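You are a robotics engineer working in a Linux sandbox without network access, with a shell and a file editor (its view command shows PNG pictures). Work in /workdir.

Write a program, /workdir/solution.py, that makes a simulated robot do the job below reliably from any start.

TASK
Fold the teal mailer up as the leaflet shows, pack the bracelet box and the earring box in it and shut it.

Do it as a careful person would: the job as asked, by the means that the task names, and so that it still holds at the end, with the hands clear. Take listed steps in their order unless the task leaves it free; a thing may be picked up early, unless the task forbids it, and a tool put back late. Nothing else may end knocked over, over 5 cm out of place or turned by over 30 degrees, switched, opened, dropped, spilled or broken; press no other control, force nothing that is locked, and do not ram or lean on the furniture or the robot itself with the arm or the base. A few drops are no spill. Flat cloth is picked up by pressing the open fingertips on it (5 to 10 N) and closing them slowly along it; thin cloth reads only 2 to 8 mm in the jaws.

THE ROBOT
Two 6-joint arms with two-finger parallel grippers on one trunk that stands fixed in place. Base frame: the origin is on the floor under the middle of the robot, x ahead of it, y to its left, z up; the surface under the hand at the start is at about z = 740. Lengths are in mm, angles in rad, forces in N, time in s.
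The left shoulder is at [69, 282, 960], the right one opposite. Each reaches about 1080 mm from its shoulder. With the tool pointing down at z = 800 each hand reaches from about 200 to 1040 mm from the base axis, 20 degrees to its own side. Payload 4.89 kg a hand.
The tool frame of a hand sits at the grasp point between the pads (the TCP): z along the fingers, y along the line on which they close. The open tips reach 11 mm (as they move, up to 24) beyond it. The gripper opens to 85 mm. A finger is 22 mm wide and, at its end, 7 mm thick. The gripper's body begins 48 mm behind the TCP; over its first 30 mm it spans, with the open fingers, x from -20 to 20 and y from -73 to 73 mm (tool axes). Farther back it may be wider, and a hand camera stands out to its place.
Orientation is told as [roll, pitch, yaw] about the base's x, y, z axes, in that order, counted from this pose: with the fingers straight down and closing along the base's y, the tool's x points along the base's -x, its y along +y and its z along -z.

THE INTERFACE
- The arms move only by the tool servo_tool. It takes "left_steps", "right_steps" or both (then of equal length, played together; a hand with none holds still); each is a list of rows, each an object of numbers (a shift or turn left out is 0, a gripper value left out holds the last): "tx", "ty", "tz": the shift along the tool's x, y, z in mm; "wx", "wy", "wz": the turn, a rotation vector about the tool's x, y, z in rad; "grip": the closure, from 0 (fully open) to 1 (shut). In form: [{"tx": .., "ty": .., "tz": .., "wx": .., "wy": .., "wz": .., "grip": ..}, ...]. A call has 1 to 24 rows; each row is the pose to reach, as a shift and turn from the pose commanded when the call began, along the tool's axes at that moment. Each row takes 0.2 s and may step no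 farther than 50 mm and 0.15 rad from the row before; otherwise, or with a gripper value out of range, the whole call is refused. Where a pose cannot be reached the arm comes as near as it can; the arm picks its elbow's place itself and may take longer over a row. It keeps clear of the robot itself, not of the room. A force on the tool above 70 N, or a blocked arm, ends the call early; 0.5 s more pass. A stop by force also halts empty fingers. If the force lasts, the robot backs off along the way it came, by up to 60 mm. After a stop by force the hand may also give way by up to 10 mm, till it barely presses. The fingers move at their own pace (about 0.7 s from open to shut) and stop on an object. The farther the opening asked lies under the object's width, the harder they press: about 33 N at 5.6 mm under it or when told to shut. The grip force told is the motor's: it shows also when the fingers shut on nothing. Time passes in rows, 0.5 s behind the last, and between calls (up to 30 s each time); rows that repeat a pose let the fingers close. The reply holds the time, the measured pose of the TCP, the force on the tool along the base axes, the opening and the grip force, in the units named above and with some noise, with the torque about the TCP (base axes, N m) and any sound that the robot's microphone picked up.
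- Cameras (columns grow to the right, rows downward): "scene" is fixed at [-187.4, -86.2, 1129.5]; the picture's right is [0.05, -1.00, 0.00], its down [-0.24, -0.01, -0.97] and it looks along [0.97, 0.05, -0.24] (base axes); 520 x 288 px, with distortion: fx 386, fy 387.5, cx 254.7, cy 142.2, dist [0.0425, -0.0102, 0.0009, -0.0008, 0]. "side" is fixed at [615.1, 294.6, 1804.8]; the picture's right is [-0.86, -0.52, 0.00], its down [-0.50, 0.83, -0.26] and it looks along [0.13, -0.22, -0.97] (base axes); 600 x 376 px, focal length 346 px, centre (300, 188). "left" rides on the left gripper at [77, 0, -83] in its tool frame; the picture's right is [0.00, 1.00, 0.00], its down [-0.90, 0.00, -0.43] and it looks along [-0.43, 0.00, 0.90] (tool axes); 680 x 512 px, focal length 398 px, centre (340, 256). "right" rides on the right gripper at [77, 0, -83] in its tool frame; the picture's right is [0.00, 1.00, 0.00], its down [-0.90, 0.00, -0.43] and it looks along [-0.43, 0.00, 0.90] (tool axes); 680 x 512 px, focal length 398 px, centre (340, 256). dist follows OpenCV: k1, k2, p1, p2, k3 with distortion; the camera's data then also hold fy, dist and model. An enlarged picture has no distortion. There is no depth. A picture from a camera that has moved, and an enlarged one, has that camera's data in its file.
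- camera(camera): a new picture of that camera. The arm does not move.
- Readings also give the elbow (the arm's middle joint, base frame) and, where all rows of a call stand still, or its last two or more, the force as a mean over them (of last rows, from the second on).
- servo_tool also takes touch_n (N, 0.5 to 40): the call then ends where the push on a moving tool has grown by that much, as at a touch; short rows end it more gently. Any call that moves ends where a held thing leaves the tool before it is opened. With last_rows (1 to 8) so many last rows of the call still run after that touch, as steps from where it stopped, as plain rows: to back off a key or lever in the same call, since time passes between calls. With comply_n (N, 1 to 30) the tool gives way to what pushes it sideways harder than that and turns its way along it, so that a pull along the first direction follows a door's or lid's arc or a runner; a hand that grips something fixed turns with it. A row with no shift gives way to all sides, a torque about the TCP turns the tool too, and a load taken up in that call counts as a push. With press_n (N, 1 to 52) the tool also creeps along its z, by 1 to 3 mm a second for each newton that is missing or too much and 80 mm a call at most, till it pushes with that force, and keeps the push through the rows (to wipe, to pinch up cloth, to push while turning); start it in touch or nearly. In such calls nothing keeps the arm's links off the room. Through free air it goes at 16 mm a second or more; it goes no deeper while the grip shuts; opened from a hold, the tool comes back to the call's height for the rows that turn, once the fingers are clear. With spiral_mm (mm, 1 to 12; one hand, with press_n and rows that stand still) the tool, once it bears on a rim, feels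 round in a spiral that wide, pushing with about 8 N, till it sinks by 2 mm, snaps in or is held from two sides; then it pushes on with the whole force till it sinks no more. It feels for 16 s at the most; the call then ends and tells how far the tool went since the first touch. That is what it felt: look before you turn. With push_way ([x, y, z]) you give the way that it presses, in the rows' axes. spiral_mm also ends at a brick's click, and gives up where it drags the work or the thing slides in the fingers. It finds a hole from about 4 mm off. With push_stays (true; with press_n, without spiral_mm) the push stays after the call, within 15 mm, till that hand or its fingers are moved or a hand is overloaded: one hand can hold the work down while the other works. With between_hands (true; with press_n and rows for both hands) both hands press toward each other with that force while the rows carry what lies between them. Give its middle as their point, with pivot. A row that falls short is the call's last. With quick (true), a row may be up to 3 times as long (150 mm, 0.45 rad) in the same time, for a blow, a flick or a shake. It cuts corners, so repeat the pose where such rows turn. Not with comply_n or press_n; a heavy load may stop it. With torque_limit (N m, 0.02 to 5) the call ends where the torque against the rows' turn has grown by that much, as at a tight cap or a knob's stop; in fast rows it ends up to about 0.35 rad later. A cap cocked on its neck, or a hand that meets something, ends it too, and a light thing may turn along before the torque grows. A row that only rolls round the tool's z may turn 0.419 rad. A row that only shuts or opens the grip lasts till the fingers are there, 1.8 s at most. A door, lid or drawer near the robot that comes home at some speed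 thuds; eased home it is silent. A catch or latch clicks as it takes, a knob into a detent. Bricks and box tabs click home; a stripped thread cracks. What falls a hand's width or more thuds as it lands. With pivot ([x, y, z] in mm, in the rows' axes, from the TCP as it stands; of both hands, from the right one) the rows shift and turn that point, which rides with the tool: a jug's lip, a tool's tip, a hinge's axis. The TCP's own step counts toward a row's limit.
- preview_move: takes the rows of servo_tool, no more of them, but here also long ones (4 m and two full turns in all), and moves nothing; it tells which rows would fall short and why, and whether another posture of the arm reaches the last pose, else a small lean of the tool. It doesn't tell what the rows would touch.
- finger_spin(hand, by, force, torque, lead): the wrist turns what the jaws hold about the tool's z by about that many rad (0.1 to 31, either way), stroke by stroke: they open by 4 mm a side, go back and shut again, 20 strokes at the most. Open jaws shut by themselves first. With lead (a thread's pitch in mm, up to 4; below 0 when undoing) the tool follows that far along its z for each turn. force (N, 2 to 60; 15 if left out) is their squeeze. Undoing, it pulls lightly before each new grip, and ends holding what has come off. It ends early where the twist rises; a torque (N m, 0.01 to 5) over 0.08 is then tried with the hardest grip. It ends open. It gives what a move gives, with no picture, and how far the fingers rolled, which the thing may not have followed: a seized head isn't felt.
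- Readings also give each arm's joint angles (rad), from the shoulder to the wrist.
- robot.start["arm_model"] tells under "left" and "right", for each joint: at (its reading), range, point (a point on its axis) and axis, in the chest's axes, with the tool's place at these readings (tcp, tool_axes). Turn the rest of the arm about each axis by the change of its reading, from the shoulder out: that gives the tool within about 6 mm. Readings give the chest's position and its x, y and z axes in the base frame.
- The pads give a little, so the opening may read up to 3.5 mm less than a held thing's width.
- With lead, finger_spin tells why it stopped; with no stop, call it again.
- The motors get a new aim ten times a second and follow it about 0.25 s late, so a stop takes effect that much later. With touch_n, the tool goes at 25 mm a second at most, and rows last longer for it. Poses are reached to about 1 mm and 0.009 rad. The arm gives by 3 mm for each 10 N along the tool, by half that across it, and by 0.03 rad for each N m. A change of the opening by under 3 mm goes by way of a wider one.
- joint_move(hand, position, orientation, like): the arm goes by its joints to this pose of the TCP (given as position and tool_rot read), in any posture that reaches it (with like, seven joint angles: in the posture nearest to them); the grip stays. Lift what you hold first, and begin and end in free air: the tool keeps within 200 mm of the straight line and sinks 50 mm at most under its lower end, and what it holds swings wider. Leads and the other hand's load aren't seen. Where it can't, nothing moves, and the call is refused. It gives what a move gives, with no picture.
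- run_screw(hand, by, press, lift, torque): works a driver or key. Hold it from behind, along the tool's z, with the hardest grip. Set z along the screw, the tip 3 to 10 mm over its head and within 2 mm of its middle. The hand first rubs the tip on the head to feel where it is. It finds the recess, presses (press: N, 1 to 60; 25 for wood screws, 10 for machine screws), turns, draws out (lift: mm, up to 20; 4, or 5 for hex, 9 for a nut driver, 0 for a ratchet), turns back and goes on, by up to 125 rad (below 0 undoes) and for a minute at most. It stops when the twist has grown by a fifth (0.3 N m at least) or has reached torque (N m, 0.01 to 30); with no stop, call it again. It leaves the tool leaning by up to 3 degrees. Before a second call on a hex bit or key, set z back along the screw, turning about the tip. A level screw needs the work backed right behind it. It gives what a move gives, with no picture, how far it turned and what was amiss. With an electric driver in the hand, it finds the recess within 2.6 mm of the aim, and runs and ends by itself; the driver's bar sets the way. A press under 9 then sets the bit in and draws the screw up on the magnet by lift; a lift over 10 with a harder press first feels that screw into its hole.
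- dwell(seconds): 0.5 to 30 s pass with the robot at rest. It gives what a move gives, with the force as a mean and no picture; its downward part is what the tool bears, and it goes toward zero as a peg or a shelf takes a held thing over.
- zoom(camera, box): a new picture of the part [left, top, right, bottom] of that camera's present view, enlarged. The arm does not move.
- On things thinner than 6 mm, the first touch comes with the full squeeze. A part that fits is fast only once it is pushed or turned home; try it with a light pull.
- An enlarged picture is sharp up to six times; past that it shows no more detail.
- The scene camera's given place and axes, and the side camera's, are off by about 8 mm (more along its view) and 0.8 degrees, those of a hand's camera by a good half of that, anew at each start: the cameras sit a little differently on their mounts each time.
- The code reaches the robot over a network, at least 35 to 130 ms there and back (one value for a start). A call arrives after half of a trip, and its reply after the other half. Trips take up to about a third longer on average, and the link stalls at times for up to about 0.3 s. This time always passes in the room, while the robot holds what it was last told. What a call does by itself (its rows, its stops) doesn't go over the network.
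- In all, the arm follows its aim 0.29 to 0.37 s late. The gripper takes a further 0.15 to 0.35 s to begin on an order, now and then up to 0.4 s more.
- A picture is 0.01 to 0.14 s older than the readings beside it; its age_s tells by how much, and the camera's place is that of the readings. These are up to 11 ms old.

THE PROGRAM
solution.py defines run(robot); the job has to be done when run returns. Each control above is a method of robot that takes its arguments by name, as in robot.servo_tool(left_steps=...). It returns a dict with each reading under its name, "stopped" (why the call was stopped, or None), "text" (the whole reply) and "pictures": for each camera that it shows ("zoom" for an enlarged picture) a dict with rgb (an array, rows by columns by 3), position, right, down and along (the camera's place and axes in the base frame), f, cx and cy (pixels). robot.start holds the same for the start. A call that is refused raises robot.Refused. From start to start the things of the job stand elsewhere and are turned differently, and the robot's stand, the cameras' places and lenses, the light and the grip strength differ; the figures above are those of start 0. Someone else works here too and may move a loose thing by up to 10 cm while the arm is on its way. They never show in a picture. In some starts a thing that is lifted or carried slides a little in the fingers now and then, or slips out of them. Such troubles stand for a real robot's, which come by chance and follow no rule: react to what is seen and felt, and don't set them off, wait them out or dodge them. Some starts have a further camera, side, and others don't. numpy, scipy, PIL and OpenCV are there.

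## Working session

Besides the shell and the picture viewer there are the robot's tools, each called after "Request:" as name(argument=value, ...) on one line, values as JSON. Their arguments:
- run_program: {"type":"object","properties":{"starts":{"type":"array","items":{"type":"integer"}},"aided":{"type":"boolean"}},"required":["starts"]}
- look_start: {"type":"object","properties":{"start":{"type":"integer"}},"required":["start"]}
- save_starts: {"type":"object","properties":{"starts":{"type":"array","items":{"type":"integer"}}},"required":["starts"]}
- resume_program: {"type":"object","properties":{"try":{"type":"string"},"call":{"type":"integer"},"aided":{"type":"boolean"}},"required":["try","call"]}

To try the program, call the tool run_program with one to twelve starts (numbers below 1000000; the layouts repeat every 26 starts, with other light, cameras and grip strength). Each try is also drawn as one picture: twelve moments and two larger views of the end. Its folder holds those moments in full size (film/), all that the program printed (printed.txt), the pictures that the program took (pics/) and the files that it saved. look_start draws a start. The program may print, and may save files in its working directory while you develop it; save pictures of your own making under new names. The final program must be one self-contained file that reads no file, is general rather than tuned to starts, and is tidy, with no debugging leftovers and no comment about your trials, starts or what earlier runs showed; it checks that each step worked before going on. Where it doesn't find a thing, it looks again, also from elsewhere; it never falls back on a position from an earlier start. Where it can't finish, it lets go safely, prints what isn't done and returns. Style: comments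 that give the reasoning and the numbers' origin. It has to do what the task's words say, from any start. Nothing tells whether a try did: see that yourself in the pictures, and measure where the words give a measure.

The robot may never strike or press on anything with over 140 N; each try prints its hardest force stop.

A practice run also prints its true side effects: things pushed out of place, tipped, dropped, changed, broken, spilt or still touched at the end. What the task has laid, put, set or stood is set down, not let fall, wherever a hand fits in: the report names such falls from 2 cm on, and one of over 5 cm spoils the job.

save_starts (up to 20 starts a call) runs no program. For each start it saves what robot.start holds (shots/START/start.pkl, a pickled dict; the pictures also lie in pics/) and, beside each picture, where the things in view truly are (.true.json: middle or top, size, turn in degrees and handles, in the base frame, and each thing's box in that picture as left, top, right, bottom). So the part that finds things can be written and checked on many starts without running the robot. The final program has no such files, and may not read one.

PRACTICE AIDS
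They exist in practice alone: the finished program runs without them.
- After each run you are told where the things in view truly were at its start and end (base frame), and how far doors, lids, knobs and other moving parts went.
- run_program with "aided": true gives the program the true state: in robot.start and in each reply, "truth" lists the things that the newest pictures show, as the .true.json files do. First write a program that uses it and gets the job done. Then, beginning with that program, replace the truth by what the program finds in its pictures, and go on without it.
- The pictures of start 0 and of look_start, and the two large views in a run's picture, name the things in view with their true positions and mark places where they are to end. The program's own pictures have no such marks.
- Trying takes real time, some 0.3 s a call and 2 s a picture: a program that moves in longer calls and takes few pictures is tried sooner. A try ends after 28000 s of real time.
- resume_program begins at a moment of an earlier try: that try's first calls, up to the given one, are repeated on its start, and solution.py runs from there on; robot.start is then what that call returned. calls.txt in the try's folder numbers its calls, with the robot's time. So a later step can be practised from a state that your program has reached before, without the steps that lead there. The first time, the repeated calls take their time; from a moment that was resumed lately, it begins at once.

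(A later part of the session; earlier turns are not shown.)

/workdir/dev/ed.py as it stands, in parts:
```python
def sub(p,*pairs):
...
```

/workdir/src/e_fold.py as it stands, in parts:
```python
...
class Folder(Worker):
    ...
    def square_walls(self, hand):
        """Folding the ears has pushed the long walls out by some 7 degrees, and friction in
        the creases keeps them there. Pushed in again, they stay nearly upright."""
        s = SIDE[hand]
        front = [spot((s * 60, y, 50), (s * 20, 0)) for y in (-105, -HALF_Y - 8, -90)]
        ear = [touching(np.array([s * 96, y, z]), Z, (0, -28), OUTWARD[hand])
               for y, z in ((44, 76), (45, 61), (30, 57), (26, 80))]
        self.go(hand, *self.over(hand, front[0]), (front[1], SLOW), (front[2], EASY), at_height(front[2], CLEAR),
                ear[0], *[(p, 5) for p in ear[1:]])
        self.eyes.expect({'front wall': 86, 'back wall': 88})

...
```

```bash
cd /workdir && cat dev/t1.py dev/t4.py dev/devkit.py dev/bench.py dev/b1.py dev/mk.py dev/ed.py dev/run.py dev/L.sh
```

```text
MOCK=dict(start=int(os.environ.get('S',16)));K0=0;K1=99;STATE=None
def run(robot,k0=K0,k1=K1,mark=lambda k:0):
    import base64,zlib
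    spy=Spy(robot);H=Hands(spy);E=Eyes(spy,H);spy.eyes=E;f=Folder(H,E);resync(H);S=Site.__new__(Site)
    if k0: E.mailer,E.angles,E.errors,S.__dict__=pickle.loads(zlib.decompress(base64.b64decode(STATE or robot.state)))
    def mk(k):
        d={n:getattr(S,n) for n in('inward','edge','leaflet','tray')};d['free']=np.int16(S.free.clip(-50,150)).astype('f4')
        st=base64.b64encode(zlib.compress(pickle.dumps((E.mailer,E.angles,E.errors,d))));open(f'state{k}.txt','wb').write(st)
        if ismock(robot): robot.state=st
        mark(k)
    def s0():
        S.__dict__=E.survey().__dict__;log('site',S.inward,S.edge,S.tray[:2,3],S.leaflet[:2,3]);Placer(H,E,S).place();f.look()
    U=lambda *a:lambda:f.until_folded(*a);P=Packer(H,E,S)
    stages([s0,U(['front wall'],f.front_wall),U(['back wall'],f.back_wall)]+[U([f'{h} front ear',f'{h} back ear'],f.ears,h) for h in HANDS]+[U([f'{h} outer wall'],f.side,h) for h in HANDS]
        +[lambda:(P.hold_wall('right'),P.put('bracelet box')),P.push_back,lambda:(P.put('earring box'),P.look())]+[U([f'{h} lid wing'],f.wing,h) for h in HANDS]+[U([],f.tuck,'right'),U(['lid'],f.shut,'right')],k0,k1,mk)
MOCK=dict(start=int(os.environ.get('S',16)));K0=0;K1=99;STATE=None
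def run(robot,k0=K0,k1=K1,mark=lambda k:0):
    import base64,zlib
    spy=Spy(robot);H=Hands(spy);E=Eyes(spy,H);spy.eyes=E;f=Folder(H,E);resync(H);S=Site.__new__(Site)
    E.mailer,E.angles,E.errors,S.__dict__=pickle.loads(zlib.decompress(base64.b64decode(STATE or robot.state)))
    hand='left';s=-1
    def fine(hand,*path,**o):
        for p in path: Folder.go(f,hand,p,**o)
    def a():
        f.hold(OTHER[hand], (-30 * SIDE[hand], -8), brace=(SIDE[hand], 0))
        if k1!=1: f.square_walls(hand)
        f.side_up(hand)
        f.go=fine
        f.roll_over(hand)
    stages([a],0,9,lambda k:0)


# ---- development only ----
import pickle, os, builtins, time, traceback
_T0=time.time()
np.set_printoptions(precision=1,suppress=True,linewidth=220)
_LOG=open('log.txt','w')
def log(*a): _LOG.write(' '.join(map(str,a))+'\n');_LOG.flush()
SH={'front wall':'F','back wall':'B','lid':'lid','tuck flap':'tuck','left front ear':'LFe','right front ear':'RFe','left back ear':'LBe','right back ear':'RBe','left outer wall':'Lo','left wall top':'Lt','left inner wall':'Li','right outer wall':'Ro','right wall top':'Rt','right inner wall':'Ri','left lid wing':'Lw','right lid wing':'Rw'}
def iv(v,n=0): return '('+','.join(f'{x:.{n}f}' for x in v)+')'
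def ismock(r): return type(r).__module__=='mock'
class Spy:
    """Wraps the robot: logs each call with what changed in the true state."""
    def __init__(s,robot):
        SPY[:]=[s];s.r=robot;s.start=robot.start;s.Refused=robot.Refused;s.true={};s.shown={};s.note(robot.start);s.M=np.eye(4)
    def note(s,r):
        o=''
        for t in r.get('truth',[]):
            n=t['name'];s.true[n]=t
            if n[12:] in SH:
                if abs(t['now']-s.shown.get(n,0))>1.5: s.shown[n]=t['now'];o+=f" {SH[n[12:]]}={t['now']:.0f}"
            elif n in('teal mailer','bracelet box','earring box'):
                v=np.r_[t['centre'],t['yaw'],t['tilt']]
                if np.abs(v-s.shown.get(n,0)).max()>1.2: s.shown[n]=v;o+=f" {n[:4]}{iv(v)}"
        return o
    def trueM(s):
        t=s.true['teal mailer'];return flat_pose(*t['centre'][:2],t['yaw'],DESK)
    def angle(s,n): return s.true['teal mailer '+n]['now']
    def __getattr__(s,name):
        def f(**k):
            import inspect
            r=getattr(s.r,name)(**k)
            st=[x for x in inspect.stack(0)[1:] if x.function not in('call','go','both','press','f')]
            o=f"[{s.r._n-(not ismock(s.r))}] {st[0].function}"+(f" {r['time']:.1f}s"+('' if ismock(s.r) else f"/{time.time()-_T0:.0f}") if 'time' in r else ' '+name+' '+k.get('camera',''))
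            ch=s.note(r);M=s.trueM() if 'teal mailer' in s.true else s.eyes.mailer if hasattr(s.__dict__.get('eyes'),'mailer') and s.eyes.mailer is not None else np.eye(4)
            for h in HANDS:
                if h+'_steps' in k:
                    R=Rotation.from_euler('xyz',r[h+'_tool_rot']).as_matrix()@np.diag([-1.,1,-1]);w=r[h+'_grip_width']
                    o+=f" {h[0].upper()}{iv(apply(inverse(M)@pose(R,r[h+'_position']),Z*finger_length(w)),1)}"+(f"w{w:.1f}" if w>.6 else '')
                    F=M[:3,:3].T@r.get(h+'_mean force',r[h+'_ft_force'])
                    if np.abs(F).max()>1.3: o+='F'+iv(F)
                elif h+'_ft_force' in r and np.linalg.norm(r[h+'_ft_force'])>3 and not ismock(s.r): o+=f" {h[0]}{np.linalg.norm(r[h+'_ft_force']):.0f}N"
            extra=[l[:150] for l in r['text'].split('\n') if l and not l.startswith(('time','left','right','chest','stops so')) and name not in('camera','zoom')]
            if name!='camera' or ch: log(o+' |'+ch,r.get('mock',''),*extra)
            return r
        return f
class TrueEyes:
    def __init__(s,spy): s.spy=spy;s.look()
    def look(s,*a,**k): s.mailer=s.spy.trueM()
def stages(L,k0,k1,mark,before=lambda:0):
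    try:
        for k,s in enumerate(L):
            if k0<=k<=k1: log('--- stage',k);before();s();mark(k+1)
    except Exception as e: log('EXC',repr(e),[f'{x.name}:{x.lineno}' for x in traceback.extract_tb(e.__traceback__)][1:])
def resync(H):
    for h in HANDS:
        F=H.force(h);T=H.measured(h)
        if H.opening[h]<1: H.opening[h]=0
        if np.linalg.norm(F)>3: H.told[h]=shifted(T,-H.arms[h].give(T)@F);H.guessed.add(h)
        if ismock(H.robot.r): H.told[h]=H.robot.r.cmd[h].copy();H.guessed.discard(h)
_look=Eyes.look
def look(s,hands=HANDS):
    exp=dict(s.angles);M0=s.mailer;r=_look(s,hands);spy=s.robot;o=''
    T={n:spy.angle(n) for n in s.angles if 'teal mailer '+n in spy.true}
    if 'teal mailer' in spy.true:
        D=inverse(spy.trueM())@s.mailer;o=f'err{iv([*D[:2,3],yaw_of(D)],1)} '+' '.join(f"{SH[n]}={a:.0f}/{T[n]:.0f}" for n,a in s.angles.items() if n in T and abs(a-T[n])>4)
    else: o=iv([*s.mailer[:2,3],yaw_of(s.mailer)],1)+' '+' '.join(f"{SH[n]}={a:.0f}" for n,a in s.angles.items() if abs(a-spy.shown.get(n,0))>2.5);spy.shown.update(s.angles)
    log(f'   look {s.fits:.2f} moved {r:.1f}',o)
    import json
    open('looks.txt','a').write(json.dumps(dict(n=spy.r._n,hands=list(hands),pos=[v.nominal[:3,3].tolist() for v in s.views],M0=M0.tolist(),M=s.mailer.tolist(),exp=exp,got=s.angles,true=T,trueM=spy.trueM().tolist() if 'teal mailer' in spy.true else None,errors={h:e.tolist() for h,e in s.errors.items()}))+'\n')
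    return r
Eyes.look=look
_stands=Eyes.stands
def stands(s,c):
    a=s.angles[c];r=_stands(s,c)
    if a!=s.angles[c] or not r: log(f'   scan {c} {a:.0f}>{s.angles[c]:.0f}')
    return r
Eyes.stands=stands
_find_item=find_item;SPY=[]
def find_item(view,name,near,reach,ground):
    r=_find_item(view,name,near,reach,ground);t=SPY[0].true.get(name)
    log('   item',name[:4],None if r is None else 'err'+iv([*(r[:2,3]-t['centre'][:2]),wrap(yaw_of(r)-t['yaw'],90)],1) if t else iv([*r[:3,3],yaw_of(r)]))
    import json
    open('items.txt','a').write(json.dumps(dict(pos=view.nominal[:3,3].tolist(),err=SPY[0].eyes.errors['left'].tolist(),name=name,near=list(near),reach=reach,true=t,got=None if r is None else r.tolist()))+'\n')
    return r

"""bench.py: helpers for perturbed trials from a mock checkpoint"""
import sys,os,pickle,copy,base64,zlib,time
sys.path.insert(0,'/workdir/dev');import run,mock,numpy as np
from multiprocessing import Pool
P=run.load('/workdir/dev/t1.py','/tmp/b');P.log=lambda *a:0
def setup(k,seed,err=1.3,plastic={},folder='/tmp/m'):
    r=pickle.load(open(f'{folder}/ck{k}.pkl','rb'));g=np.random.default_rng(seed);r.rng=g
    for i in range(r.m.ngeom):
        n=r.m.geom(i).name
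        if n!='desk': r.m.geom_friction[i,0]*=np.random.default_rng(seed+999*('_pad' in n or '_fol' in n)).uniform(.8,1.25)
    for n,(a,b) in plastic.items(): r.p[r.names.index(n)]+=g.uniform(a,b)
    r.My*=g.uniform(.93,1.07,len(r.My))
    r.bias={h:g.normal(0,1,(3,4)) for h in P.HANDS}
    r.start.update(r.reply());H=P.Hands(r);H.told={h:r.cmd[h].copy() for h in P.HANDS};H.opening={h:max(0,r.wcmd[h]) for h in P.HANDS};E=P.Eyes(r,H);S=P.Site.__new__(P.Site)
    E.mailer,E.angles,E.errors,S.__dict__=pickle.loads(zlib.decompress(base64.b64decode(r.state)))
    e=P.flat_pose(*g.normal(0,1,3)*(err,err,.3*err))
    def look(*a): B=r.body('floor');E.mailer=P.flat_pose(*B[:2,3],P.yaw_of(B),740)@e;return 0
    E.look=look;look()
    return r,H,E,P.Folder(H,E),S,e
def A(r,*ns): a={mock.SH[n]:v for n,v in r.angles().items()};return ' '.join(f'{n}={a[n]:.0f}' for n in ns)
from bench import *
V=dict(a=P.ROLL,
 b=((104,85,30,0),(92,92,25,0),(78,92,25,0),(78,92,25,42),(66,80,20,42),(60,64,15,42),(60,46,8,42),(60,30,0,42),(61,18,0,42)),
 c=((104,85,30,0),(92,90,25,0),(92,90,25,38),(76,84,22,38),(66,68,15,38),(64,48,8,38),(64,30,0,38),(64,17,0,38)))
def trial(a):
    v,sq,seed=a;P.ROLL=V[v]
    r,H,E,f,S,e=setup(5,seed,plastic={'front wall':(-3,4),'back wall':(-1,7),'lid':(-8,0)});o=''
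    try:
        f.hold('right',(30,-8),brace=(-1,0))
        if sq: f.square_walls('left')
        o=A(r,'F','B','lid');f.side_up('left');o+=' | '+A(r,'B','Lw');H.heard='';r.peak=0;f.roll_over('left')
    except Exception as x: o+=repr(x)[:40]
    i=r.names.index('left wall top')
    return 'click' in H.heard,o+' | '+A(r,'Lo','Lt','Li')+f' p={r.p[i:i+2].round()} e={e[:2,3].round(1)}'
if __name__=='__main__':
  with Pool(2) as p:
    for v in sys.argv[1]:
      for sq in (1,0):
        R=p.map(trial,[(v,sq,s) for s in range(int(sys.argv[2]))]);print(v,sq,sum(x[0] for x in R))
        for k,x in enumerate(R):
            if k<2 or not x[0] and sq: print('  ',k,*x)
"""mk.py script k0 k1 : writes solution.py for a practice run"""
import sys,glob
s=''.join(open(f).read() for f in sorted(glob.glob('/workdir/src/[a-z]_*.py')))
if len(sys.argv)>1:
    s+=open('/workdir/dev/devkit.py').read()+open(sys.argv[1]).read()
    if len(sys.argv)>2: s=s.replace('K0=0;K1=99',f'K0={sys.argv[2]};K1={sys.argv[3]}')
    if len(sys.argv)>4: s=s.replace('STATE=None','STATE='+repr(open(sys.argv[4],'rb').read()))
open('/workdir/solution.py','w').write(s)
def sub(p,*pairs):
    p='/workdir/'+p;s=open(p).read()
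    for x in pairs:
        if len(x)==3:
            assert s.count(x[0])==1,(p,x[0],s.count(x[0]));a=s.index(x[0]);b=s.index(x[1],a) if x[1] else len(s);s=s[:a]+x[2]+s[b:]
        else:
            assert s.count(x[0])==1,(p,x[0],s.count(x[0]));s=s.replace(*x)
    open(p,'w').write(s)
"""run.py script.py [start] [from_stage] : runs src + script in the mock, with checkpoints per stage."""
import sys,os,glob,time,pickle
sys.path.insert(0,'/workdir/dev')
import mock
def source(script):
    return ''.join(open(f).read() for f in sorted(glob.glob('/workdir/src/[a-z]_*.py')))+open('/workdir/dev/devkit.py').read()+open(script).read()
def load(script,folder='/tmp/m'):
    src=source(os.path.abspath(script));os.makedirs(folder,exist_ok=True);os.chdir(folder);open('prog.py','w').write(src)
    sys.path.insert(0,folder);sys.dont_write_bytecode=True
    import prog;return prog
if __name__=='__main__':
    P=load(sys.argv[1]);k0=int(sys.argv[2]) if len(sys.argv)>2 else 0;k1=int(sys.argv[3]) if len(sys.argv)>3 else 99
    r=pickle.load(open(f'ck{k0}.pkl','rb')) if k0 else mock.Robot(**P.MOCK)
    if k0: r.start.update(r.reply())
    t=time.time();t0=r.d.time
    def mark(k): r._f=r.film;pickle.dump(r,open(f'ck{k}.pkl','wb'))
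    try: P.run(r,k0,k1,mark)
    except Exception as e:
        import traceback;traceback.print_exc(limit=-3)
    pickle.dump(r,open('last.pkl','wb'))
    print(open('log.txt').read());print(f'{time.time()-t:.0f}s real, sim {t0:.0f}..{r.d.time:.0f}s, peak {r.peak:.0f}N')
#!/bin/bash
cd /workdir; date +%T; d=$(ls -d runs/* | tail -1); echo $d; cat $d/log.txt
```

```bash
cd /workdir && cat dev/mock.py; cat runs/025_start11/log.txt | cut -c1-220 | tail -50
```

```text
"""Local stand-in for the robot + mailer (development only)."""
import sys,pickle,json,glob,time,copy
sys.path.insert(0,'/workdir/src')
import mujoco
from a_geometry import *
from scipy.spatial import ConvexHull
R0=np.diag([-1.,1.,-1.])
def quat(R): x,y,z,w=Rotation.from_matrix(R).as_quat(); return np.array([w,x,y,z])
def fm(v,s=1e-3): return ' '.join(f'{x*s:.6f}' for x in np.ravel(v))
SH={'front wall':'F','back wall':'B','lid':'lid','tuck flap':'tuck','left front ear':'LFe','right front ear':'RFe','left back ear':'LBe','right back ear':'RBe','left outer wall':'Lo','left wall top':'Lt','left inner wall':'Li','right outer wall':'Ro','right wall top':'Rt','right inner wall':'Ri','left lid wing':'Lw','right lid wing':'Rw'}
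LEN={'front wall':190,'back wall':190,'lid':174,'tuck flap':164,'ear':57,'outer wall':123,'wall top':117,'inner wall':117,'lid wing':110}
def clen(n): return [v for k,v in LEN.items() if n.endswith(k)][0]
def ext(w): return 11+np.sqrt(57.5**2-(w/2-5.6)**2)-44.1
K=5000.;C=130.
def layout(s):
    T={}
    for f in glob.glob(f'/workdir/shots/{s%26}/pics/*.true.json'):
        for t in json.load(open(f))['things']: T[t['name']]=t
    d=pickle.load(open(f'/workdir/shots/{s%26}/start.pkl','rb'))
    L=dict(start=d)
    for k,n in(('mailer','teal mailer'),('bracelet','bracelet box'),('earring','earring box')): L[k]=(*T[n]['centre'][:2],T[n]['yaw'])
    b,e=np.array(L['bracelet'][:2]),np.array(L['earring'][:2])
    L['tray']=(*(b+(e-b)*.364),L['earring'][2])
    try: L.update(json.load(open('/workdir/dev/layouts.json'))[str(s%26)])
    except Exception: L.update(edge=(0,0,0),leaflet=(3000,0,0),cloth=(3000,0,0))
    return L
def build(L,mu):
    A=[];rgb='0.2 0.6 0.55 1'
    def body(n):
        par,pt,ax,o=PANELS[n];i=n.replace(' ','_')
        V=np.r_[o-[0,0,1.45],o+[0,0,1.45]]
        A.append(f'<mesh name="{i}" vertex="{fm(V)}"/>')
        s=f'<body name="{i}"'+(f' pos="{fm([*L["mailer"][:2],740])}" euler="0 0 {L["mailer"][2]}"><freejoint/>' if par is None else f'><joint name="{i}" pos="{fm(pt)}" axis="{fm(ax,1)}" range="-178 178" stiffness="1" damping="{clen(n)*2e-5}" armature="{clen(n)*2e-7}"/>')
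        sh=f'type="mesh" mesh="{i}"' if n.endswith(('ear','wing','inner wall','flap')) else f'type="box" pos="{fm((V.max(0)+V.min(0))/2)}" size="{fm((V.max(0)-V.min(0))/2)}"'
        for k,p,z in(('inner wall',(np.sign(pt[0])*215,0,1.5),(13.1,50,1.4)),('flap',(0,285,1.5),(55,15.1,1.4))):
            if n.endswith(k): s+=f'<geom name="{i}+" type="box" pos="{fm(p)}" size="{fm(z)}" density="1" rgba="{rgb}" friction="{mu}" contype="0" conaffinity="6"/>'
        if n=='floor':
            sh=f'type="box" pos="0 0 .0015" size=".089 .0615 .00145"'
            for k in(1,-1):
                for j,(p,z) in enumerate((((96,0),(2.2,61.5)),((91.3,0),(2.4,19.6)),((91.3,53.4),(2.4,8)),((91.3,-53.4),(2.4,8)))): s+=f'<geom name="floor{k}{j}" type="box" pos="{fm([k*p[0],p[1],1.5])}" size="{fm([*z,1.45])}" density="170" rgba="{rgb}" friction="{mu}" contype="1" conaffinity="7"/>'
        if n.endswith('inner wall'):
            for k in(1,-1): s+=f'<geom name="{i}tab{k}" type="box" pos="{fm([np.sign(pt[0])*228,k*32.5,1.5])}" size="{fm([4,11.5,1.4])}" density="1" rgba="{rgb}" friction="{mu}" contype="1" conaffinity="7"/>'
        s+=f'<geom name="{i}" {sh} density="170" rgba="{rgb}" friction="{mu}" contype="1" conaffinity="7"/>'
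        return s+''.join(body(k) for k,v in PANELS.items() if v[0]==n)+'</body>'
    B=body('floor')
    for h,ct in(('left',2),('right',4)):
        g=f'contype="{ct}" conaffinity="0" rgba=".12 .12 .12 1" friction=".56" mass="0.01"'
        B+=f'<body name="{h}" gravcomp="1"><inertial pos="0 0 0" mass="1" diaginertia=".01 .01 .01"/>'
        for a in 'xyz': B+=f'<joint name="{h}{a}" type="slide" axis="{fm(np.eye(3)["xyz".index(a)],1)}" stiffness="{K}" damping="{C}"/>'
        B+=f'<joint name="{h}r" type="ball" stiffness="30" damping="1.1"/>'
        B+=f'<geom name="{h}_palm" type="box" size=".02 .0375 .015" pos="0 0 -.077" {g}/><geom name="{h}_body" type="cylinder" size=".0385 .1" pos="0 0 -.186" {g}/>'
        B+=f'<geom name="{h}_cam" type="box" size=".021 .021 .012" pos=".082 0 -.0955" euler="0 -25.5 0" {g}/><geom name="{h}_mount" type="box" size=".025 .015 .004" pos=".06 0 -.115" {g}/>'
        for s in(1,-1):
            V=[(x,s*y,z) for x in(-13,13) for y,z in((3,-37.5),(10,-37.5),(30.5,-49),(28,-56),(3,-50))]
            A.append(f'<mesh name="{h}f{s}" vertex="{fm(V)}"/>')
            B+=f'<geom name="{h}_link{s}" type="box" size=".0195 .005 .031" pos="0 .01 0" euler="5 0 0" {g}/><geom name="{h}_coup{s}" type="box" size=".011 .006 .029" pos="0 .01 0" euler="5 0 0" {g}/>'
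            B+=f'<body name="{h}p{s}" gravcomp="1"><joint name="{h}y{s}" type="slide" axis="0 {s} 0" stiffness="12000" damping="100" armature=".3"/><joint name="{h}z{s}" type="slide" axis="0 0 1" stiffness="20000" damping="150" armature=".3"/><geom name="{h}_pad{s}" type="box" size=".011 .00375 .01875" pos="0 {s*.00375} -.01875" {g}/><geom name="{h}_fol{s}" type="mesh" mesh="{h}f{s}" {g}/></body>'
        B+='</body>'
    for n,sz,m,c in(('bracelet',(55,21,9.5),.06,'.9 .87 .75 1'),('earring',(25,25,9.5),.03,'.5 .08 .15 1')):
        B+=f'<body name="{n}" pos="{fm([*L[n][:2],753.6])}" euler="0 0 {L[n][2]}"><freejoint/><geom name="{n}" type="box" size="{fm(sz)}" mass="{m}" rgba="{c}" friction=".4" contype="1" conaffinity="7"/></body>'
    g='rgba=".35 .2 .13 1" friction=".4" contype="1" conaffinity="7"'
    B+=f'<body pos="{fm([*L["tray"][:2],740])}" euler="0 0 {L["tray"][2]}"><geom name="tray" type="box" size=".0625 .1075 .002" pos="0 0 .002" {g}/>'+''.join(f'<geom name="tray{k}{s}" type="box" size="{sz}" pos="{fm(np.array(p)*[s,s,1])}" {g}/>' for s in(1,-1) for k,(sz,p) in enumerate(((".003 .1075 .004",(59.5,0,4)),(".0625 .003 .004",(0,104.5,4)))))+'</body>'
    B+=f'<body pos="{fm([*L["leaflet"][:2],740])}" euler="0 0 {L["leaflet"][2]}"><geom name="leaflet" type="box" size=".21 .002 .15" pos="0 -.022 .131" euler="-30 0 0" rgba=".95 .93 .88 1" contype="1" conaffinity="7"/></body>'
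    B+=f'<geom name="cloth" type="box" size=".125 .125 .001" pos="{fm([*L["cloth"][:2],741])}" euler="0 0 {L["cloth"][2]}" rgba=".5 .35 .6 1" contype="1" conaffinity="7"/>'
    B+=f'<body pos="{fm([*L["edge"][:2],740])}" euler="0 0 {L["edge"][2]}"><geom name="desk" type="box" size=".8 1.3 .02" pos=".8 0 -.02" rgba=".85 .68 .45 1" friction=".42" priority="1" contype="1" conaffinity="7"/></body>'
    return f'<mujoco><option timestep="0.00166667" integrator="implicitfast" cone="elliptic" impratio="50"><flag midphase="disable" multiccd="enable"/></option><default><geom solref="0.005 1" solimp=".99 .9995 .0005"/></default><asset>{"".join(A)}</asset><worldbody>{B}</worldbody><tendon>'+''.join(f'<fixed range="0 1" solreflimit=".005 1" solimplimit=".99 .999 .001"><joint joint="{h}y1" coef="1"/><joint joint="{h}y-1" coef="1"/></fixed>' for h in HANDS)+'</tendon></mujoco>'
def capsules(arm,T):
    s=arm.solve(T);n=s['across']*np.sign(arm.aside);W=s['wrist'];P=W-100*s['link'];z=T[:3,2]
    return [('upper',arm.base+138*n,s['elbow']+138*n,58),('fore',s['elbow']+7*n,P-127*n,45),('w1',P-160*n,P,42),('w2',P-25*s['link'],W,42),('w3',W-25*z,W+110*z,41),
            ('cam',apply(T,(82,0,-96)),apply(T,(50,0,-115)),27),('grip',apply(T,(0,38,-66)),apply(T,(0,-38,-66)),24),('fing',apply(T,(0,0,-60)),apply(T,(0,0,12)),13)]
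def segdist(a,b,c,d):
    t=np.linspace(0,1,14)[:,None];p=a+(b-a)*t;u=d-c
    k=np.clip((p-c)@u/(u@u),0,1)[:,None];return np.linalg.norm(p-c-k*u,axis=1).min()
def raster(tris,cols,cam,W,H):
    Rm=np.array([cam['right'],cam['down'],cam['along']]);P=(tris-cam['position'])@Rm.T
    N=np.cross(P[:,1]-P[:,0],P[:,2]-P[:,0]);N/=np.linalg.norm(N,axis=1,keepdims=True)+1e-12;D=(N*P[:,0]).sum(1)
    img=np.zeros((H,W,3),'f4');img[:]=(.45,.33,.22);zb=np.zeros((H,W),'f4')
    light=Rm@unit((-.3,.4,1));xs=((np.arange(W)+.5-cam['cx'])/cam['f']).astype('f4');ys=((np.arange(H)+.5-cam['cy'])/cam['f']).astype('f4')
    for p,n,d,c in zip(P,N,D,cols):
        if d>=-1e-6 or p[:,2].max()<20: continue
        if p[:,2].min()<20:
            q=[]
            for i in range(3):
                a,b=p[i],p[(i+1)%3]
                if a[2]>=20:q.append(a)
                if (a[2]<20)!=(b[2]<20): q.append(a+(b-a)*(20-a[2])/(b[2]-a[2]))
            p=np.array(q)
        uv=p[:,:2]/p[:,2:];px=uv*cam['f']+(cam['cx'],cam['cy'])
        x0,y0=np.maximum(np.floor(px.min(0)),0).astype(int);x1,y1=np.minimum(np.ceil(px.max(0)),(W,H)).astype(int)
        if x1<=x0 or y1<=y0: continue
        x=xs[None,x0:x1];y=ys[y0:y1,None];iz=(n[0]*x+n[1]*y+n[2])/d;m=iz>zb[y0:y1,x0:x1]
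        for i in range(len(uv)):
            a,b=uv[i],uv[(i+1)%len(uv)];m&=(b[0]-a[0])*(y-a[1])-(b[1]-a[1])*(x-a[0])<=1e-9
        zb[y0:y1,x0:x1][m]=iz[m];img[y0:y1,x0:x1][m]=c*(.65+.35*(n@light))
    return (img*255).clip(0,255).astype('u1'),zb
def hull_tris(V):
    h=ConvexHull(V);t=V[h.simplices];f=(np.cross(t[:,1]-t[:,0],t[:,2]-t[:,0])*h.equations[:,:3]).sum(1)<0;t[f]=t[f][:,::-1];return t
CYL=hull_tris(np.array([(cos(a),sin(a),z) for a in range(0,360,36) for z in(-1,1)],float))
BOX=hull_tris(np.array([(x,y,z) for x in(-1,1) for y in(-1,1) for z in(-1,1)],float))
class Refused(Exception): pass
class Robot:
    Refused=Refused
    def __init__(s,start=11,seed=0,mu=.5,noise=1.,camerr=1.,**over):
        s.L=layout(start);s.L.update(over);s.rng=np.random.default_rng(seed);s.noise=noise
        s.m=m=mujoco.MjModel.from_xml_string(build(s.L,mu));s.d=d=mujoco.MjData(m)
        st=s.L['start'];s.arms={h:Arm(st['arm_model'][h],np.array(st['chest position'])) for h in HANDS}
        s.cmd={h:pose(R0,st[h+'_position']) for h in HANDS};s.aim=copy.deepcopy(s.cmd);s.fil=copy.deepcopy(s.cmd)
        s.bias={h:s.rng.normal(0,1,(3,4)) for h in HANDS}
        s.w={h:85. for h in HANDS};s.wcmd=dict(s.w);s.stay={};s._n=0
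        s.names=[n for n in PANELS if n!='floor'];J=[m.joint(n.replace(' ','_')) for n in s.names]
        s.ji=np.array([j.id for j in J]);s.qi=np.array([j.qposadr[0] for j in J]);s.My=np.array([.24*clen(n)/190 for n in s.names])
        s.p=np.zeros(len(J));s.pf=np.zeros(len(J));s.pm=np.zeros(len(J));s.latched={};s.film=[];s.hits={};s.sounds=[];s.near=(1e9,);s.slack=1e9;s.peak=0
        s.adr={h:m.joint(h+'x').qposadr[0] for h in HANDS};s.vadr={h:m.joint(h+'x').dofadr[0] for h in HANDS}
        s.camerr={h:pose(Rotation.from_rotvec(s.rng.normal(0,.005*camerr,3)).as_matrix(),s.rng.normal(0,1,3)*[2.5,2.5,6]*camerr) for h in HANDS}
        s.lastw={h:None for h in HANDS};s.sag={h:np.zeros(3) for h in HANDS}
        for h in HANDS: s.drive(h);a=s.adr[h];d.qpos[a:a+11]=m.qpos_spring[a:a+11]
        for i in range(10): s.tick()
        s.start=s.reply();s.start.update({k:st[k] for k in('arm_model','chest position','chest axes')})
        s.start['pictures']={c:s.picture(c) for c in('left','right','scene')}
    def drive(s,h):
        m=s.m;a=s.adr[h];T=s.fil[h];b=s.bias[h]
        m.qpos_spring[a:a+3]=(T[:3,3]+s.sag[h]+s.noise*.7*np.sin(b[:,:3]@T[:3,3]/40+b[:,3]*3))/1e3;q=np.zeros(4);mujoco.mju_mat2Quat(q,T[:3,:3].ravel());m.qpos_spring[a+3:a+7]=q
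        w=max(0,s.width(h)) if s.lastw[h] is not None else s.w[h];e=ext(w)
        m.qpos_spring[a+7:a+11]=np.array([s.w[h]/2,e,s.w[h]/2,e])/1e3
        if s.lastw[h] is None or abs(w-s.lastw[h])>.2:
            s.lastw[h]=w;th=np.arcsin((w/2-5.6)/57.5);da=.699-th
            for k in(1,-1):
                for n,p,q in(('link',(13.2,-77.5),(w/2+7.6,e-44.5)),('coup',(30.6+31.5*np.cos(da)+4.1*np.sin(da),-83.5+31.5*np.sin(da)-4.1*np.cos(da)),(w/2+25.5,e-51))):
                    g=m.geom(f'{h}_{n}{k}');p=np.array(p);q=np.array(q);c=(p+q)/2;an=-np.arctan2(k*(q-p)[0],(q-p)[1])
                    g.pos[:]=(0,k*c[0]/1e3,c[1]/1e3);g.quat[:]=(np.cos(an/2),np.sin(an/2),0,0)
    def width(s,h): a=s.adr[h];return (s.d.qpos[a+7]+s.d.qpos[a+9])*1e3
    def force(s,h): a=s.adr[h];v=s.vadr[h];return K*(s.d.qpos[a:a+3]-s.m.qpos_spring[a:a+3])+C*s.d.qvel[v:v+3]
    def cforce(s,h): i=s.m.body(h).id;return s.d.cfrc_ext[i:i+3,3:].sum(0)
    def body(s,n): b=s.d.body(n);return pose(b.xmat.reshape(3,3),b.xpos*1e3)
    def tick(s):
        m,d=s.m,s.d;dt=.02
        old={h:s.fil[h] for h in HANDS}
        for h in HANDS:
            if np.abs(s.fil[h]-s.aim[h]).max()>1e-5: s.fil[h]=blend(s.fil[h],s.aim[h],.2)
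            F=s.cforce(h);s.sag[h]+=.2*(((s.arms[h].give(s.fil[h])-np.eye(3)*1e3/K)@F if F@F>.01 else 0)-s.sag[h])
            w=s.w[h]+np.clip(s.wcmd[h]-s.w[h],-120*dt,120*dt);s.w[h]=np.clip(w,s.width(h)-5.6,s.width(h)+5.6)
        q0=m.qpos_spring.copy()
        for h in HANDS:
            s.drive(h);a=s.adr[h]
            if q0[a+3:a+7]@m.qpos_spring[a+3:a+7]<0: q0[a+3:a+7]*=-1
        q1=m.qpos_spring.copy()
        for k in range(1,5):
            m.qpos_spring[:]=q0+(q1-q0)*k/4
            q=np.degrees(d.qpos[s.qi]);e=q-s.p;th=14+.92*s.pm;ov=np.abs(e)-th
            grow=(np.abs(s.p)>=s.pm-1e-6)&(e*s.p>=0)
            s.p+=np.sign(e)*(np.maximum(ov,0)/np.where(grow,1.92,1)+np.maximum(np.abs(e)-.78*th,0)*.005/2.5/1.72)
            s.pm=np.maximum(s.pm,np.abs(s.p))
            s.pf=np.clip(s.pf,q-1,q+1);k1=s.My/np.radians(14+.92*s.pm);k2=s.My*.115/np.radians(1)*np.minimum(1,.1+s.pm/20)
            m.jnt_stiffness[s.ji]=k1+k2;m.qpos_spring[s.qi]=np.radians((k1*s.p+k2*s.pf)/(k1+k2))
            for i,v in s.latched.items(): m.jnt_stiffness[s.ji[i]]=5;m.qpos_spring[s.qi[i]]=v
            mujoco.mj_step(m,d,3)
        mujoco.mj_rnePostConstraint(m,d)
        for h,k in SIDE.items():
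            i=s.names.index(h+' outer wall')
            if i not in s.latched and q[i:i+3].sum()>250:
                e=apply(inverse(s.body('floor'))@s.body(h+'_inner_wall'),(k*232,0,1.5))
                if k*e[0]>90.3 and e[2]<1.9:
                    s.latched.update({j:d.qpos[s.qi[j]] for j in range(i,i+3)});s.sounds.append('a click')
        for g in d.contact.geom[:d.ncon].tolist(): s.hits[tuple(g)]=1
        if int(d.time*50+.5)%25==0:
            s.film.append((d.time,s._n,d.geom_xpos.copy(),d.geom_xmat.copy(),{h:s.body(h) for h in HANDS},s.body('floor')))
            cs=[capsules(s.arms[h],s.body(h)) for h in HANDS]
            s.near=min(s.near,min((segdist(a[1],a[2],b[1],b[2])-a[3]-b[3],a[0],b[0]) for a in cs[0][1:] for b in cs[1][1:]))
    def angles(s): return dict(zip(s.names,np.degrees(s.d.qpos[s.qi])))
    def truth(s):
        o=[]
        for n,b,c in(('teal mailer','floor',1.5),('bracelet box','bracelet',0),('earring box','earring',0)):
            T=s.body(b);o.append(dict(name=n,centre=np.round(apply(T,(0,0,c)),1).tolist(),yaw=round(yaw_of(T),1),tilt=round(np.degrees(np.arccos(min(1,T[2,2]))))))
        return o+[dict(name='teal mailer '+n,now=v) for n,v in s.angles().items()]
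    def reply(s,stopped=None,text=''):
        r=dict(time=s.d.time,stopped=stopped,text=text+''.join('\nheard: '+x for x in s.sounds),truth=s.truth());s.sounds=[]
        for h in HANDS:
            T=s.body(h);F=s.cforce(h)
            r.update({h+'_position':T[:3,3].round(1).tolist(),h+'_tool_rot':Rotation.from_matrix(T[:3,:3]@R0).as_euler('xyz').round(3).tolist(),h+'_ft_force':(F+s.rng.normal(0,.4,3)).round(1).tolist(),h+'_mean force':(F+s.rng.normal(0,.1,3)).round(1).tolist(),h+'_grip_width':round(max(0.3,s.width(h)),1),h+'_gripper_force':(s.width(h)-s.w[h])*6})
        nm=lambda i:s.m.geom(i).name
        hits=set()
        for a,b in s.hits:
            a,b=sorted((nm(a),nm(b)),key=lambda n:not any(k in n for k in('_pad','_fol','_link','_coup','_cam','_mount','_body','_palm')))
            if any(k in a for k in('_fol','_link','_coup','_cam','_mount','_body','_palm')): hits.add(a.rstrip('-1')+'>'+SH.get(b.replace('_',' '),b))
            elif any(k in a+b for k in('leaflet','cloth','tray')) and not any(k in a+b for k in('bracelet','earring')): hits.add(a+'>'+b)
        r['mock']=' '.join(sorted(hits))+(f' NEAR {s.near[0]:.0f} {s.near[1]}/{s.near[2]}' if s.near[0]<25 else '')+(f' SLACK {s.slack:.0f}' if s.slack<15 else '')
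        s.hits={};s.near=(1e9,);s.slack=1e9
        return r
    def creep(s,h,way,n):
        return way*np.clip((n+s.cforce(h)@way)*1.6,-40,40)*.02
    def idle(s,t):
        for i in range(int(t*50)):
            s.stays();s.tick()
    def stays(s):
        for h,(way,n,p0) in s.stay.items():
            T=shifted(s.cmd[h],s.creep(h,way,n))
            if np.linalg.norm(T[:3,3]-p0)<15: s.cmd[h]=s.aim[h]=T
    def dwell(s,seconds): s._n+=1;s.idle(seconds);return s.reply()
    def servo_tool(s,left_steps=None,right_steps=None,touch_n=None,press_n=None,push_way=(0,0,1),push_stays=False,quick=False):
        rows={h:r for h,r in(('left',left_steps),('right',right_steps)) if r};n=len(next(iter(rows.values())))
        P={};text='';stopped=None
        for h,rs in rows.items():
            if len(rs)!=n or n>24: raise Refused('rows')
            P[h]=[s.cmd[h]]+[s.cmd[h]@pose(Rotation.from_rotvec([r.get(k,0) for k in('wx','wy','wz')]).as_matrix(),[r.get(k,0) for k in('tx','ty','tz')]) for r in rs]
            for A,B in zip(P[h],P[h][1:]):
                D=inverse(A)@B;w=rotvec(D[:3,:3]);k=3 if quick else 1
                if np.linalg.norm(D[:3,3])>50*k or np.linalg.norm(w)>max(.15*k,.419 if np.abs(w[:2]).max()+np.abs(D[:3,3]).max()<1e-6 else 0): raise Refused('row too long')
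            q=s.arms[h].solve(np.array(P[h]));roll=np.degrees(np.unwrap(np.radians(q['roll'])));s.slack=min(s.slack,q['slack'].min())
            bad=(q['slack']<.5)|(np.abs(roll)>175)|(q['span']<130)|(q['upright']<.12)
            if bad.any():
                i=max(1,np.argmax(bad));text+=f'row {i} ({h} hand) is out of reach, short by 9 mm: slack {q["slack"][i]:.0f} roll {roll[i]:.0f} up {q["upright"][i]:.2f}\n';P[h][i:]=[P[h][i-1]]*(n+1-i)
            s.stay.pop(h,None)
        s._n+=1;s.idle(.1)
        off={h:np.zeros(3) for h in rows};F0={h:s.cforce(h).copy() for h in HANDS};way={h:s.cmd[h][:3,:3]@unit(push_way) for h in rows}
        for i in range(n+1):
            dur=.5 if i==n else .2;j=min(i+1,n)
            for h in rows:
                if touch_n and i<n: dur=max(dur,np.linalg.norm(P[h][j][:3,3]-P[h][i][:3,3])/25)
                if i<n and 'grip' in rows[h][i]:
                    g=rows[h][i]['grip'];w=85*(1-g) if g<1 else -5.6
                    if not 0<=g<=1: raise Refused('grip')
                    if w!=s.wcmd[h] and np.allclose(P[h][i],P[h][j]): dur=max(dur,abs(w-s.w[h])/120+.2)
                    s.wcmd[h]=w
            N=int(round(dur*50))
            for k in range(1,N+1):
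                for h in rows:
                    if press_n: off[h]+=s.creep(h,way[h],press_n)
                    s.aim[h]=shifted(blend(P[h][i],P[h][j],k/N),off[h])
                s.stays();s.tick()
                for h in HANDS:
                    F=s.cforce(h);s.peak=max(s.peak,np.linalg.norm(F))
                    if np.linalg.norm(F)>70: stopped=f'row {i} ({h} hand): the force on the tool passed its limit'
                    if touch_n and h in rows:
                        v=P[h][j][:3,3]-P[h][j-1][:3,3]
                        if v@v>1e-6 and -(F-F0[h])@unit(v)>touch_n: stopped=f'row {i} ({h} hand): touch'
                if stopped: break
            if stopped: break
        for h in rows: s.cmd[h]=s.aim[h]=s.fil[h] if stopped else s.aim[h]
        if stopped: s.idle(.5)
        elif push_stays:
            for h in rows: s.stay[h]=(way[h],press_n,s.cmd[h][:3,3].copy())
        return s.reply(stopped,text)
    def scene(s,frame=None,arms=True):
        m=s.m;xp,xm,hs=frame[2:5] if frame else(s.d.geom_xpos,s.d.geom_xmat,{h:s.body(h) for h in HANDS})
        T=[];Cc=[]
        for i in range(m.ngeom):
            g=m.geom(i);t=g.type[0]
            if t==6: V=BOX*g.size
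            elif t==5: V=CYL*g.size[[0,0,1]]
            else: k=g.dataid[0];V=m.mesh_vert[m.mesh_vertadr[k]:][m.mesh_face[m.mesh_faceadr[k]:m.mesh_faceadr[k]+m.mesh_facenum[k]]]
            T.append((V@xm[i].reshape(3,3).T+xp[i])*1e3);c=g.rgba[:3].copy()
            if frame and c[0]<.13: c=np.array((.55,.3,.3) if 'left' in g.name else (.3,.3,.6))
            if frame and ('ear' in g.name[5:] or 'wing' in g.name or 'inner' in g.name or 'tuck' in g.name): c=np.array((.4,.8,.6))
            Cc+=[c]*len(V)
        for h in HANDS if arms else ():
            for n,a,b,r in capsules(s.arms[h],hs[h])[:5]:
                z=unit(b-a);x=unit(np.cross(z,(.3,.5,.1)));r-=3;T.append((CYL*(r,r,np.linalg.norm(b-a)/2+r*.6))@np.array([x,np.cross(z,x),z])+(a+b)/2);Cc+=[np.array((.6,.6,.62))]*len(CYL)
        return np.concatenate(T),Cc
    def picture(s,c,box=None):
        if c in HANDS:
            N=s.body(c)@pose(np.array([[0,1,0],[-.9035,0,-.4286],[-.4286,0,.9035]]).T,(77,0,-83));Tt=N@s.camerr[c];k=dict(f=398.,cx=340.,cy=256.);W,H=680,512
        else:
            p=s.L['start']['pictures'][c];N=Tt=pose(np.c_[p['right'],p['down'],p['along']],p['position']);k={q:p[q] for q in('f','cx','cy')};H,W=p['rgb'].shape[:2]
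        if box: z=W/(box[2]-box[0]);k=dict(f=k['f']*z,cx=(k['cx']-box[0])*z,cy=(k['cy']-box[1])*z)
        mk=lambda T:dict(position=T[:3,3],right=T[:3,0],down=T[:3,1],along=T[:3,2],**k)
        img=raster(*s.scene(),mk(Tt),W,H)[0]
        return dict(mk(N),rgb=(cv2.GaussianBlur(img.astype('f4'),(0,0),.7)+s.rng.normal(0,1.5,img.shape)).clip(0,255).astype('u1'),age_s=.05)
    def camera(s,camera): s._n+=1;s.idle(.1);return dict(pictures={camera:s.picture(camera)},text='',stopped=None,truth=s.truth())
    def zoom(s,camera,box): s._n+=1;s.idle(.1);return dict(pictures={'zoom':s.picture(camera,box)},text='',stopped=None,truth=s.truth())
    def strip(s,times,out='/workdir/dev/a.png',views=((250,-520,380),),at=(0,10,60),f=560,cols=4,W=400,H=300,arms=False):
        ims=[]
        for t in times:
            fr=min(s.film,key=lambda x:abs(x[0]-t));M=flat_pose(*fr[5][:2,3],yaw_of(fr[5]),740)
            for v in views:
                p=apply(M,v);z=unit(apply(M,at)-p);x=unit(np.cross(z,Z))
                im,zb=raster(*s.scene(fr,arms),dict(position=p,right=x,down=np.cross(z,x),along=z,f=f,cx=W/2,cy=H/2),W,H)
                im[np.abs(cv2.Laplacian(zb,-1))>zb*.006]//=2
                im=np.ascontiguousarray(im[...,::-1]);cv2.putText(im,f'{fr[0]:.1f}s #{fr[1]}',(3,14),0,.5,(0,0,255),1);ims.append(im)
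        while len(ims)%cols: ims.append(ims[0]*0)
        cv2.imwrite(out,np.vstack([np.hstack(ims[i:i+cols]) for i in range(0,len(ims),cols)]))
if __name__=='__main__':
    t=time.time();r=Robot(11);print(time.time()-t)
    for h in HANDS: print({k:np.round(v,1) for k,v in r.arms[h].solve(r.cmd[h]).items()},r.L['start'][h+'_elbow'],vars(r.arms[h]))
    t=time.time();r.servo_tool(right_steps=[dict(tz=20*k,ty=10*k,grip=k/10) for k in range(1,11)]);r.dwell(3);print(time.time()-t,r.d.time,r.width('right'))
    r.strip([0,1,2,5])
--- stage 0
[1] hold 198.4s/354 R(28.3,-6.4,6.2)F(1,2,35) | B=80 lid=-11 
[2] hold 199.6s/355 R(28.4,-6.0,6.1)F(7,1,43) | 
   look 0.97 moved 0.1 err(-0.5,0.9,0.5) lid=-16/-11
[4] square_walls 206.1s/367 L(-147.0,81.6,265.1) r44N | F=87 
[5] square_walls 212.1s/380 L(-224.8,-0.1,263.5) r44N | B=92 lid=1 
[6] side_up 215.6s/386 L(-245.1,0.8,10.1) r44N | 
[7] lift_edge 217.6s/389 L(-243.5,1.4,-0.0)F(-1,1,2) r43N | 
[8] lift_edge 219.3s/393 L(-239.9,0.8,-0.0)F(-15,1,2) r43N | 
[9] lift_edge 221.4s/399 L(-223.7,1.0,41.2)F(-14,1,10) r43N | Li=31 Lt=12 
[10] lift_edge 222.6s/401 L(-242.5,0.4,36.6) r45N | Li=11 Lt=0 
[11] side_up 225.3s/407 L(-204.0,0.9,40.6)F(-2,0,2) r44N | Li=53 Lt=13 
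[12] side_up 229.4s/416 L(-244.7,1.0,8.3) r44N | Li=23 Lt=1 
[13] side_up 234.9s/426 L(-110.3,1.4,80.9)F(-2,-0,-0) r44N | Li=26 Lt=3 Lo=79 LFe=88 B=81 Lw=4 
[14] fine 236.0s/429 L(-103.0,1.4,84.2) r43N | Lo=84 
[15] fine 237.2s/432 L(-90.8,1.3,84.7)F(-2,0,1) r43N | Li=30 Lt=6 Lo=90 LBe=90 LFe=90 
[16] fine 238.9s/436 L(-105.5,2.5,76.9)w31.5F(-2,1,-0) r44N | Li=32 
[17] fine 240.0s/437 L(-95.0,2.5,72.0)w32.9F(-2,-0,4) r43N | Lt=17 Li=50 
[18] fine 241.1s/440 L(-86.7,2.5,61.0)w33.9F(-0,3,6) r43N | Lt=50 Li=54 lid=-2 
[19] fine 242.2s/442 L(-84.5,1.6,47.6)w33.5F(0,-1,4) r44N | Lt=80 LBe=92 B=83 
[20] fine 243.4s/445 L(-84.4,1.4,31.4)w32.5F(-1,-1,3) r44N | Lt=87 Li=59 Lo=89 LBe=90 
[21] fine 244.5s/447 L(-87.7,1.5,30.9)w23.8F(-2,1,-0) r45N | Lt=90 Li=66 B=84 
[22] fine 245.6s/449 L(-87.7,1.5,30.9)w23.8F(-2,0,-0) r44N | 
[23] fine 247.5s/452 L(-91.0,1.9,31.1)w18.8F(2,0,-0) r43N | Li=75 
[24] fine 248.6s/454 L(-91.0,1.8,31.1)w18.8F(1,-0,-0) r44N | 
[25] fine 250.4s/456 L(-91.8,1.6,31.6)w17.0F(6,0,1) r43N | Lt=82 Li=85 
[26] fine 251.9s/459 L(-92.0,1.5,31.6)w16.4F(2,-6,22) r43N | 
[27] fine 254.1s/463 L(-94.7,1.7,20.4)w24.2F(2,-0,-1) r44N | Li=91 Lt=78 
[28] fine 255.4s/465 L(-94.8,1.9,93.7)w23.6 r42N | Li=51 Lt=51 LBe=87 LFe=87 Lo=51 
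```

```bash
cd /workdir/dev && python - <<'E'
from ed import sub
sub('src/e_fold.py',("((44, 76), (45, 61), (30, 57), (26, 80))","((50, 76), (51, 60), (34, 56.5), (30, 80))"))
sub('dev/b1.py',("for sq in (1,0):","for sq in (1,):"))
E
time python b1.py a 12; cd ..; python dev/mk.py dev/t4.py 5 99 runs/024_start11/state5.txt
```

```text
a 1 12
   0 True F=89 B=85 lid=-7 | B=85 Lw=-0 | Lo=90 Lt=80 Li=100 p=[47. 51.] e=[0.5 0.6]
   1 True F=88 B=91 lid=-6 | B=91 Lw=-0 | Lo=90 Lt=80 Li=101 p=[46. 52.] e=[-1.4  1.2]
real	0m59.259s
user	1m54.683s
sys	0m0.213s
```

```bash
cd /workdir; grep -n "K0=" solution.py | cut -c1-120; grep -n "(50, 76)" solution.py; ls runs | tail -2
```

```text
1598:MOCK=dict(start=int(os.environ.get('S',16)));K0=5;K1=99;STATE=b'eJztnQ+MFVeW3tv88R/cjNuMZ5aJvNmOgnatiBl1JCKxEVlwPU9
1051:               for y, z in ((50, 76), (51, 60), (34, 56.5), (30, 80))]
024_start25
025_start11
```

Request:
resume_program(try="024_start11", call=99, aided=true)

```text
start 11: the program ran to its end; ended at 247 s after 25 calls; force stops 0; side effects: mailer is still touched; picture: runs/026_start11/film.png
truly, at the start (base frame, mm): teal mailer middle [645.0, -206.0, 741.0], turned -88.0 degrees; bracelet box middle [1041.0, -106.0, 753.0], turned -57.0 degrees; teal mailer inside top [649.0, -205.0, 743.0], turned -88.0 degrees; earring box middle [981.0, -14.0, 753.0], turned -147.0 degrees; teal mailer left inner wall middle [639.0, -7.0, 741.0], turned to 0.0 degrees (shut 90.0, open 0.0); teal mailer left wall top middle [640.0, -41.0, 741.0], turned to 0.0 degrees (shut 90.0, open 0.0); teal mailer right front ear middle [557.0, -331.0, 741.0], turned to -0.0 degrees (shut 90.0, open 0.0); teal mailer left front ear middle [550.0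, -86.0, 741.0], turned to -0.0 degrees (shut 90.0, open 0.0); teal mailer left outer wall middle [641.0, -76.0, 741.0], turned to 0.0 degrees (shut 90.0, open 0.0); teal mailer right outer wall middle [649.0, -335.0, 741.0], turned to 0.0 degrees (shut 90.0, open 0.0); teal mailer right wall top middle [650.0, -370.0, 741.0], turned to 0.0 degrees (shut 90.0, open 0.0); teal mailer right inner wall middle [652.0, -405.0, 741.0], turned to 0.0 degrees (shut 90.0, open 0.0); teal mailer front wall middle [553.0, -208.0, 741.0], turned to 0.0 degrees (shut 90.0, open 0.0); teal mailer left back ear middle [733.0, -80.0, 741.0], turned to 0.0 degrees (shut 90.0, open 0.0); teal mailer right back ear middle [741.0, -325.0, 741.0], turned to 0.0 degrees (shut 90.0, open 0.0); teal mailer back wall middle [738.0, -203.0, 741.0], turned to -0.0 degrees (shut 90.0, open 0.0)
truly, at the end (base frame, mm): teal mailer middle [624.0, -199.0, 741.0], turned -89.0 degrees; bracelet box middle [1041.0, -106.0, 753.0], turned -57.0 degrees; teal mailer inside top [628.0, -199.0, 743.0], turned -89.0 degrees; earring box middle [981.0, -14.0, 753.0], turned -147.0 degrees; teal mailer left wall top middle [622.0, -104.0, 805.0], turned to 80.3 degrees (shut 90.0, open 0.0); teal mailer right front ear middle [591.0, -296.0, 773.0], turned to 87.6 degrees (shut 90.0, open 0.0); teal mailer front wall middle [561.0, -201.0, 773.0], turned to 86.9 degrees (shut 90.0, open 0.0); teal mailer right back ear middle [661.0, -294.0, 771.0], turned to 88.3 degrees (shut 90.0, open 0.0); teal mailer left lid wing middle [693.0, -87.0, 864.0], turned to 0.6 degrees (shut 90.0, open 0.0); teal mailer back wall middle [685.0, -197.0, 773.0], turned to 90.4 degrees (shut 90.0, open 0.0); teal mailer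 left inner wall middle [622.0, -108.0, 775.0], turned to 99.0 degrees (shut 90.0, open 0.0); teal mailer left outer wall middle [622.0, -101.0, 773.0], turned to 89.6 degrees (shut 90.0, open 0.0); teal mailer left front ear middle [586.0, -105.0, 773.0], turned to 89.5 degrees (shut 90.0, open 0.0); teal mailer left back ear middle [656.0, -103.0, 771.0], turned to 89.6 degrees (shut 90.0, open 0.0); teal mailer right outer wall middle [628.0, -329.0, 742.0], turned to 0.1 degrees (shut 90.0, open 0.0); teal mailer lid middle [696.0, -197.0, 863.0], turned to -11.0 degrees (shut 90.0, open 0.0)
truly, parts that move: teal mailer left inner wall turns from 90 (shut) to 0 (open) degrees: 0 at the start, 0 to 110.3 on the way, 99 at the end; teal mailer left wall top turns from 90 (shut) to 0 (open) degrees: 0 at the start, 0 to 98.2 on the way, 80.3 at the end; teal mailer right front ear turns from 90 (shut) to 0 (open) degrees: -0 at the start, -0 to 87.6 on the way, 87.6 at the end; teal mailer left front ear turns from 90 (shut) to 0 (open) degrees: -0 at the start, -0 to 90.1 on the way, 89.5 at the end; teal mailer left outer wall turns from 90 (shut) to 0 (open) degrees: 0 at the start, -0.1 to 90.4 on the way, 89.6 at the end; teal mailer right outer wall turns from 90 (shut) to 0 (open) degrees: 0 at the start, 0 to 0.1 on the way, 0.1 at the end; teal mailer right wall top turns from 90 (shut) to 0 (open) degrees: 0 at the start, 0 to 0 on the way, -0 at the end; teal mailer right inner wall turns from 90 (shut) to 0 (open) degrees: 0 at the start, 0 to 0 on the way, -0 at the end
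```

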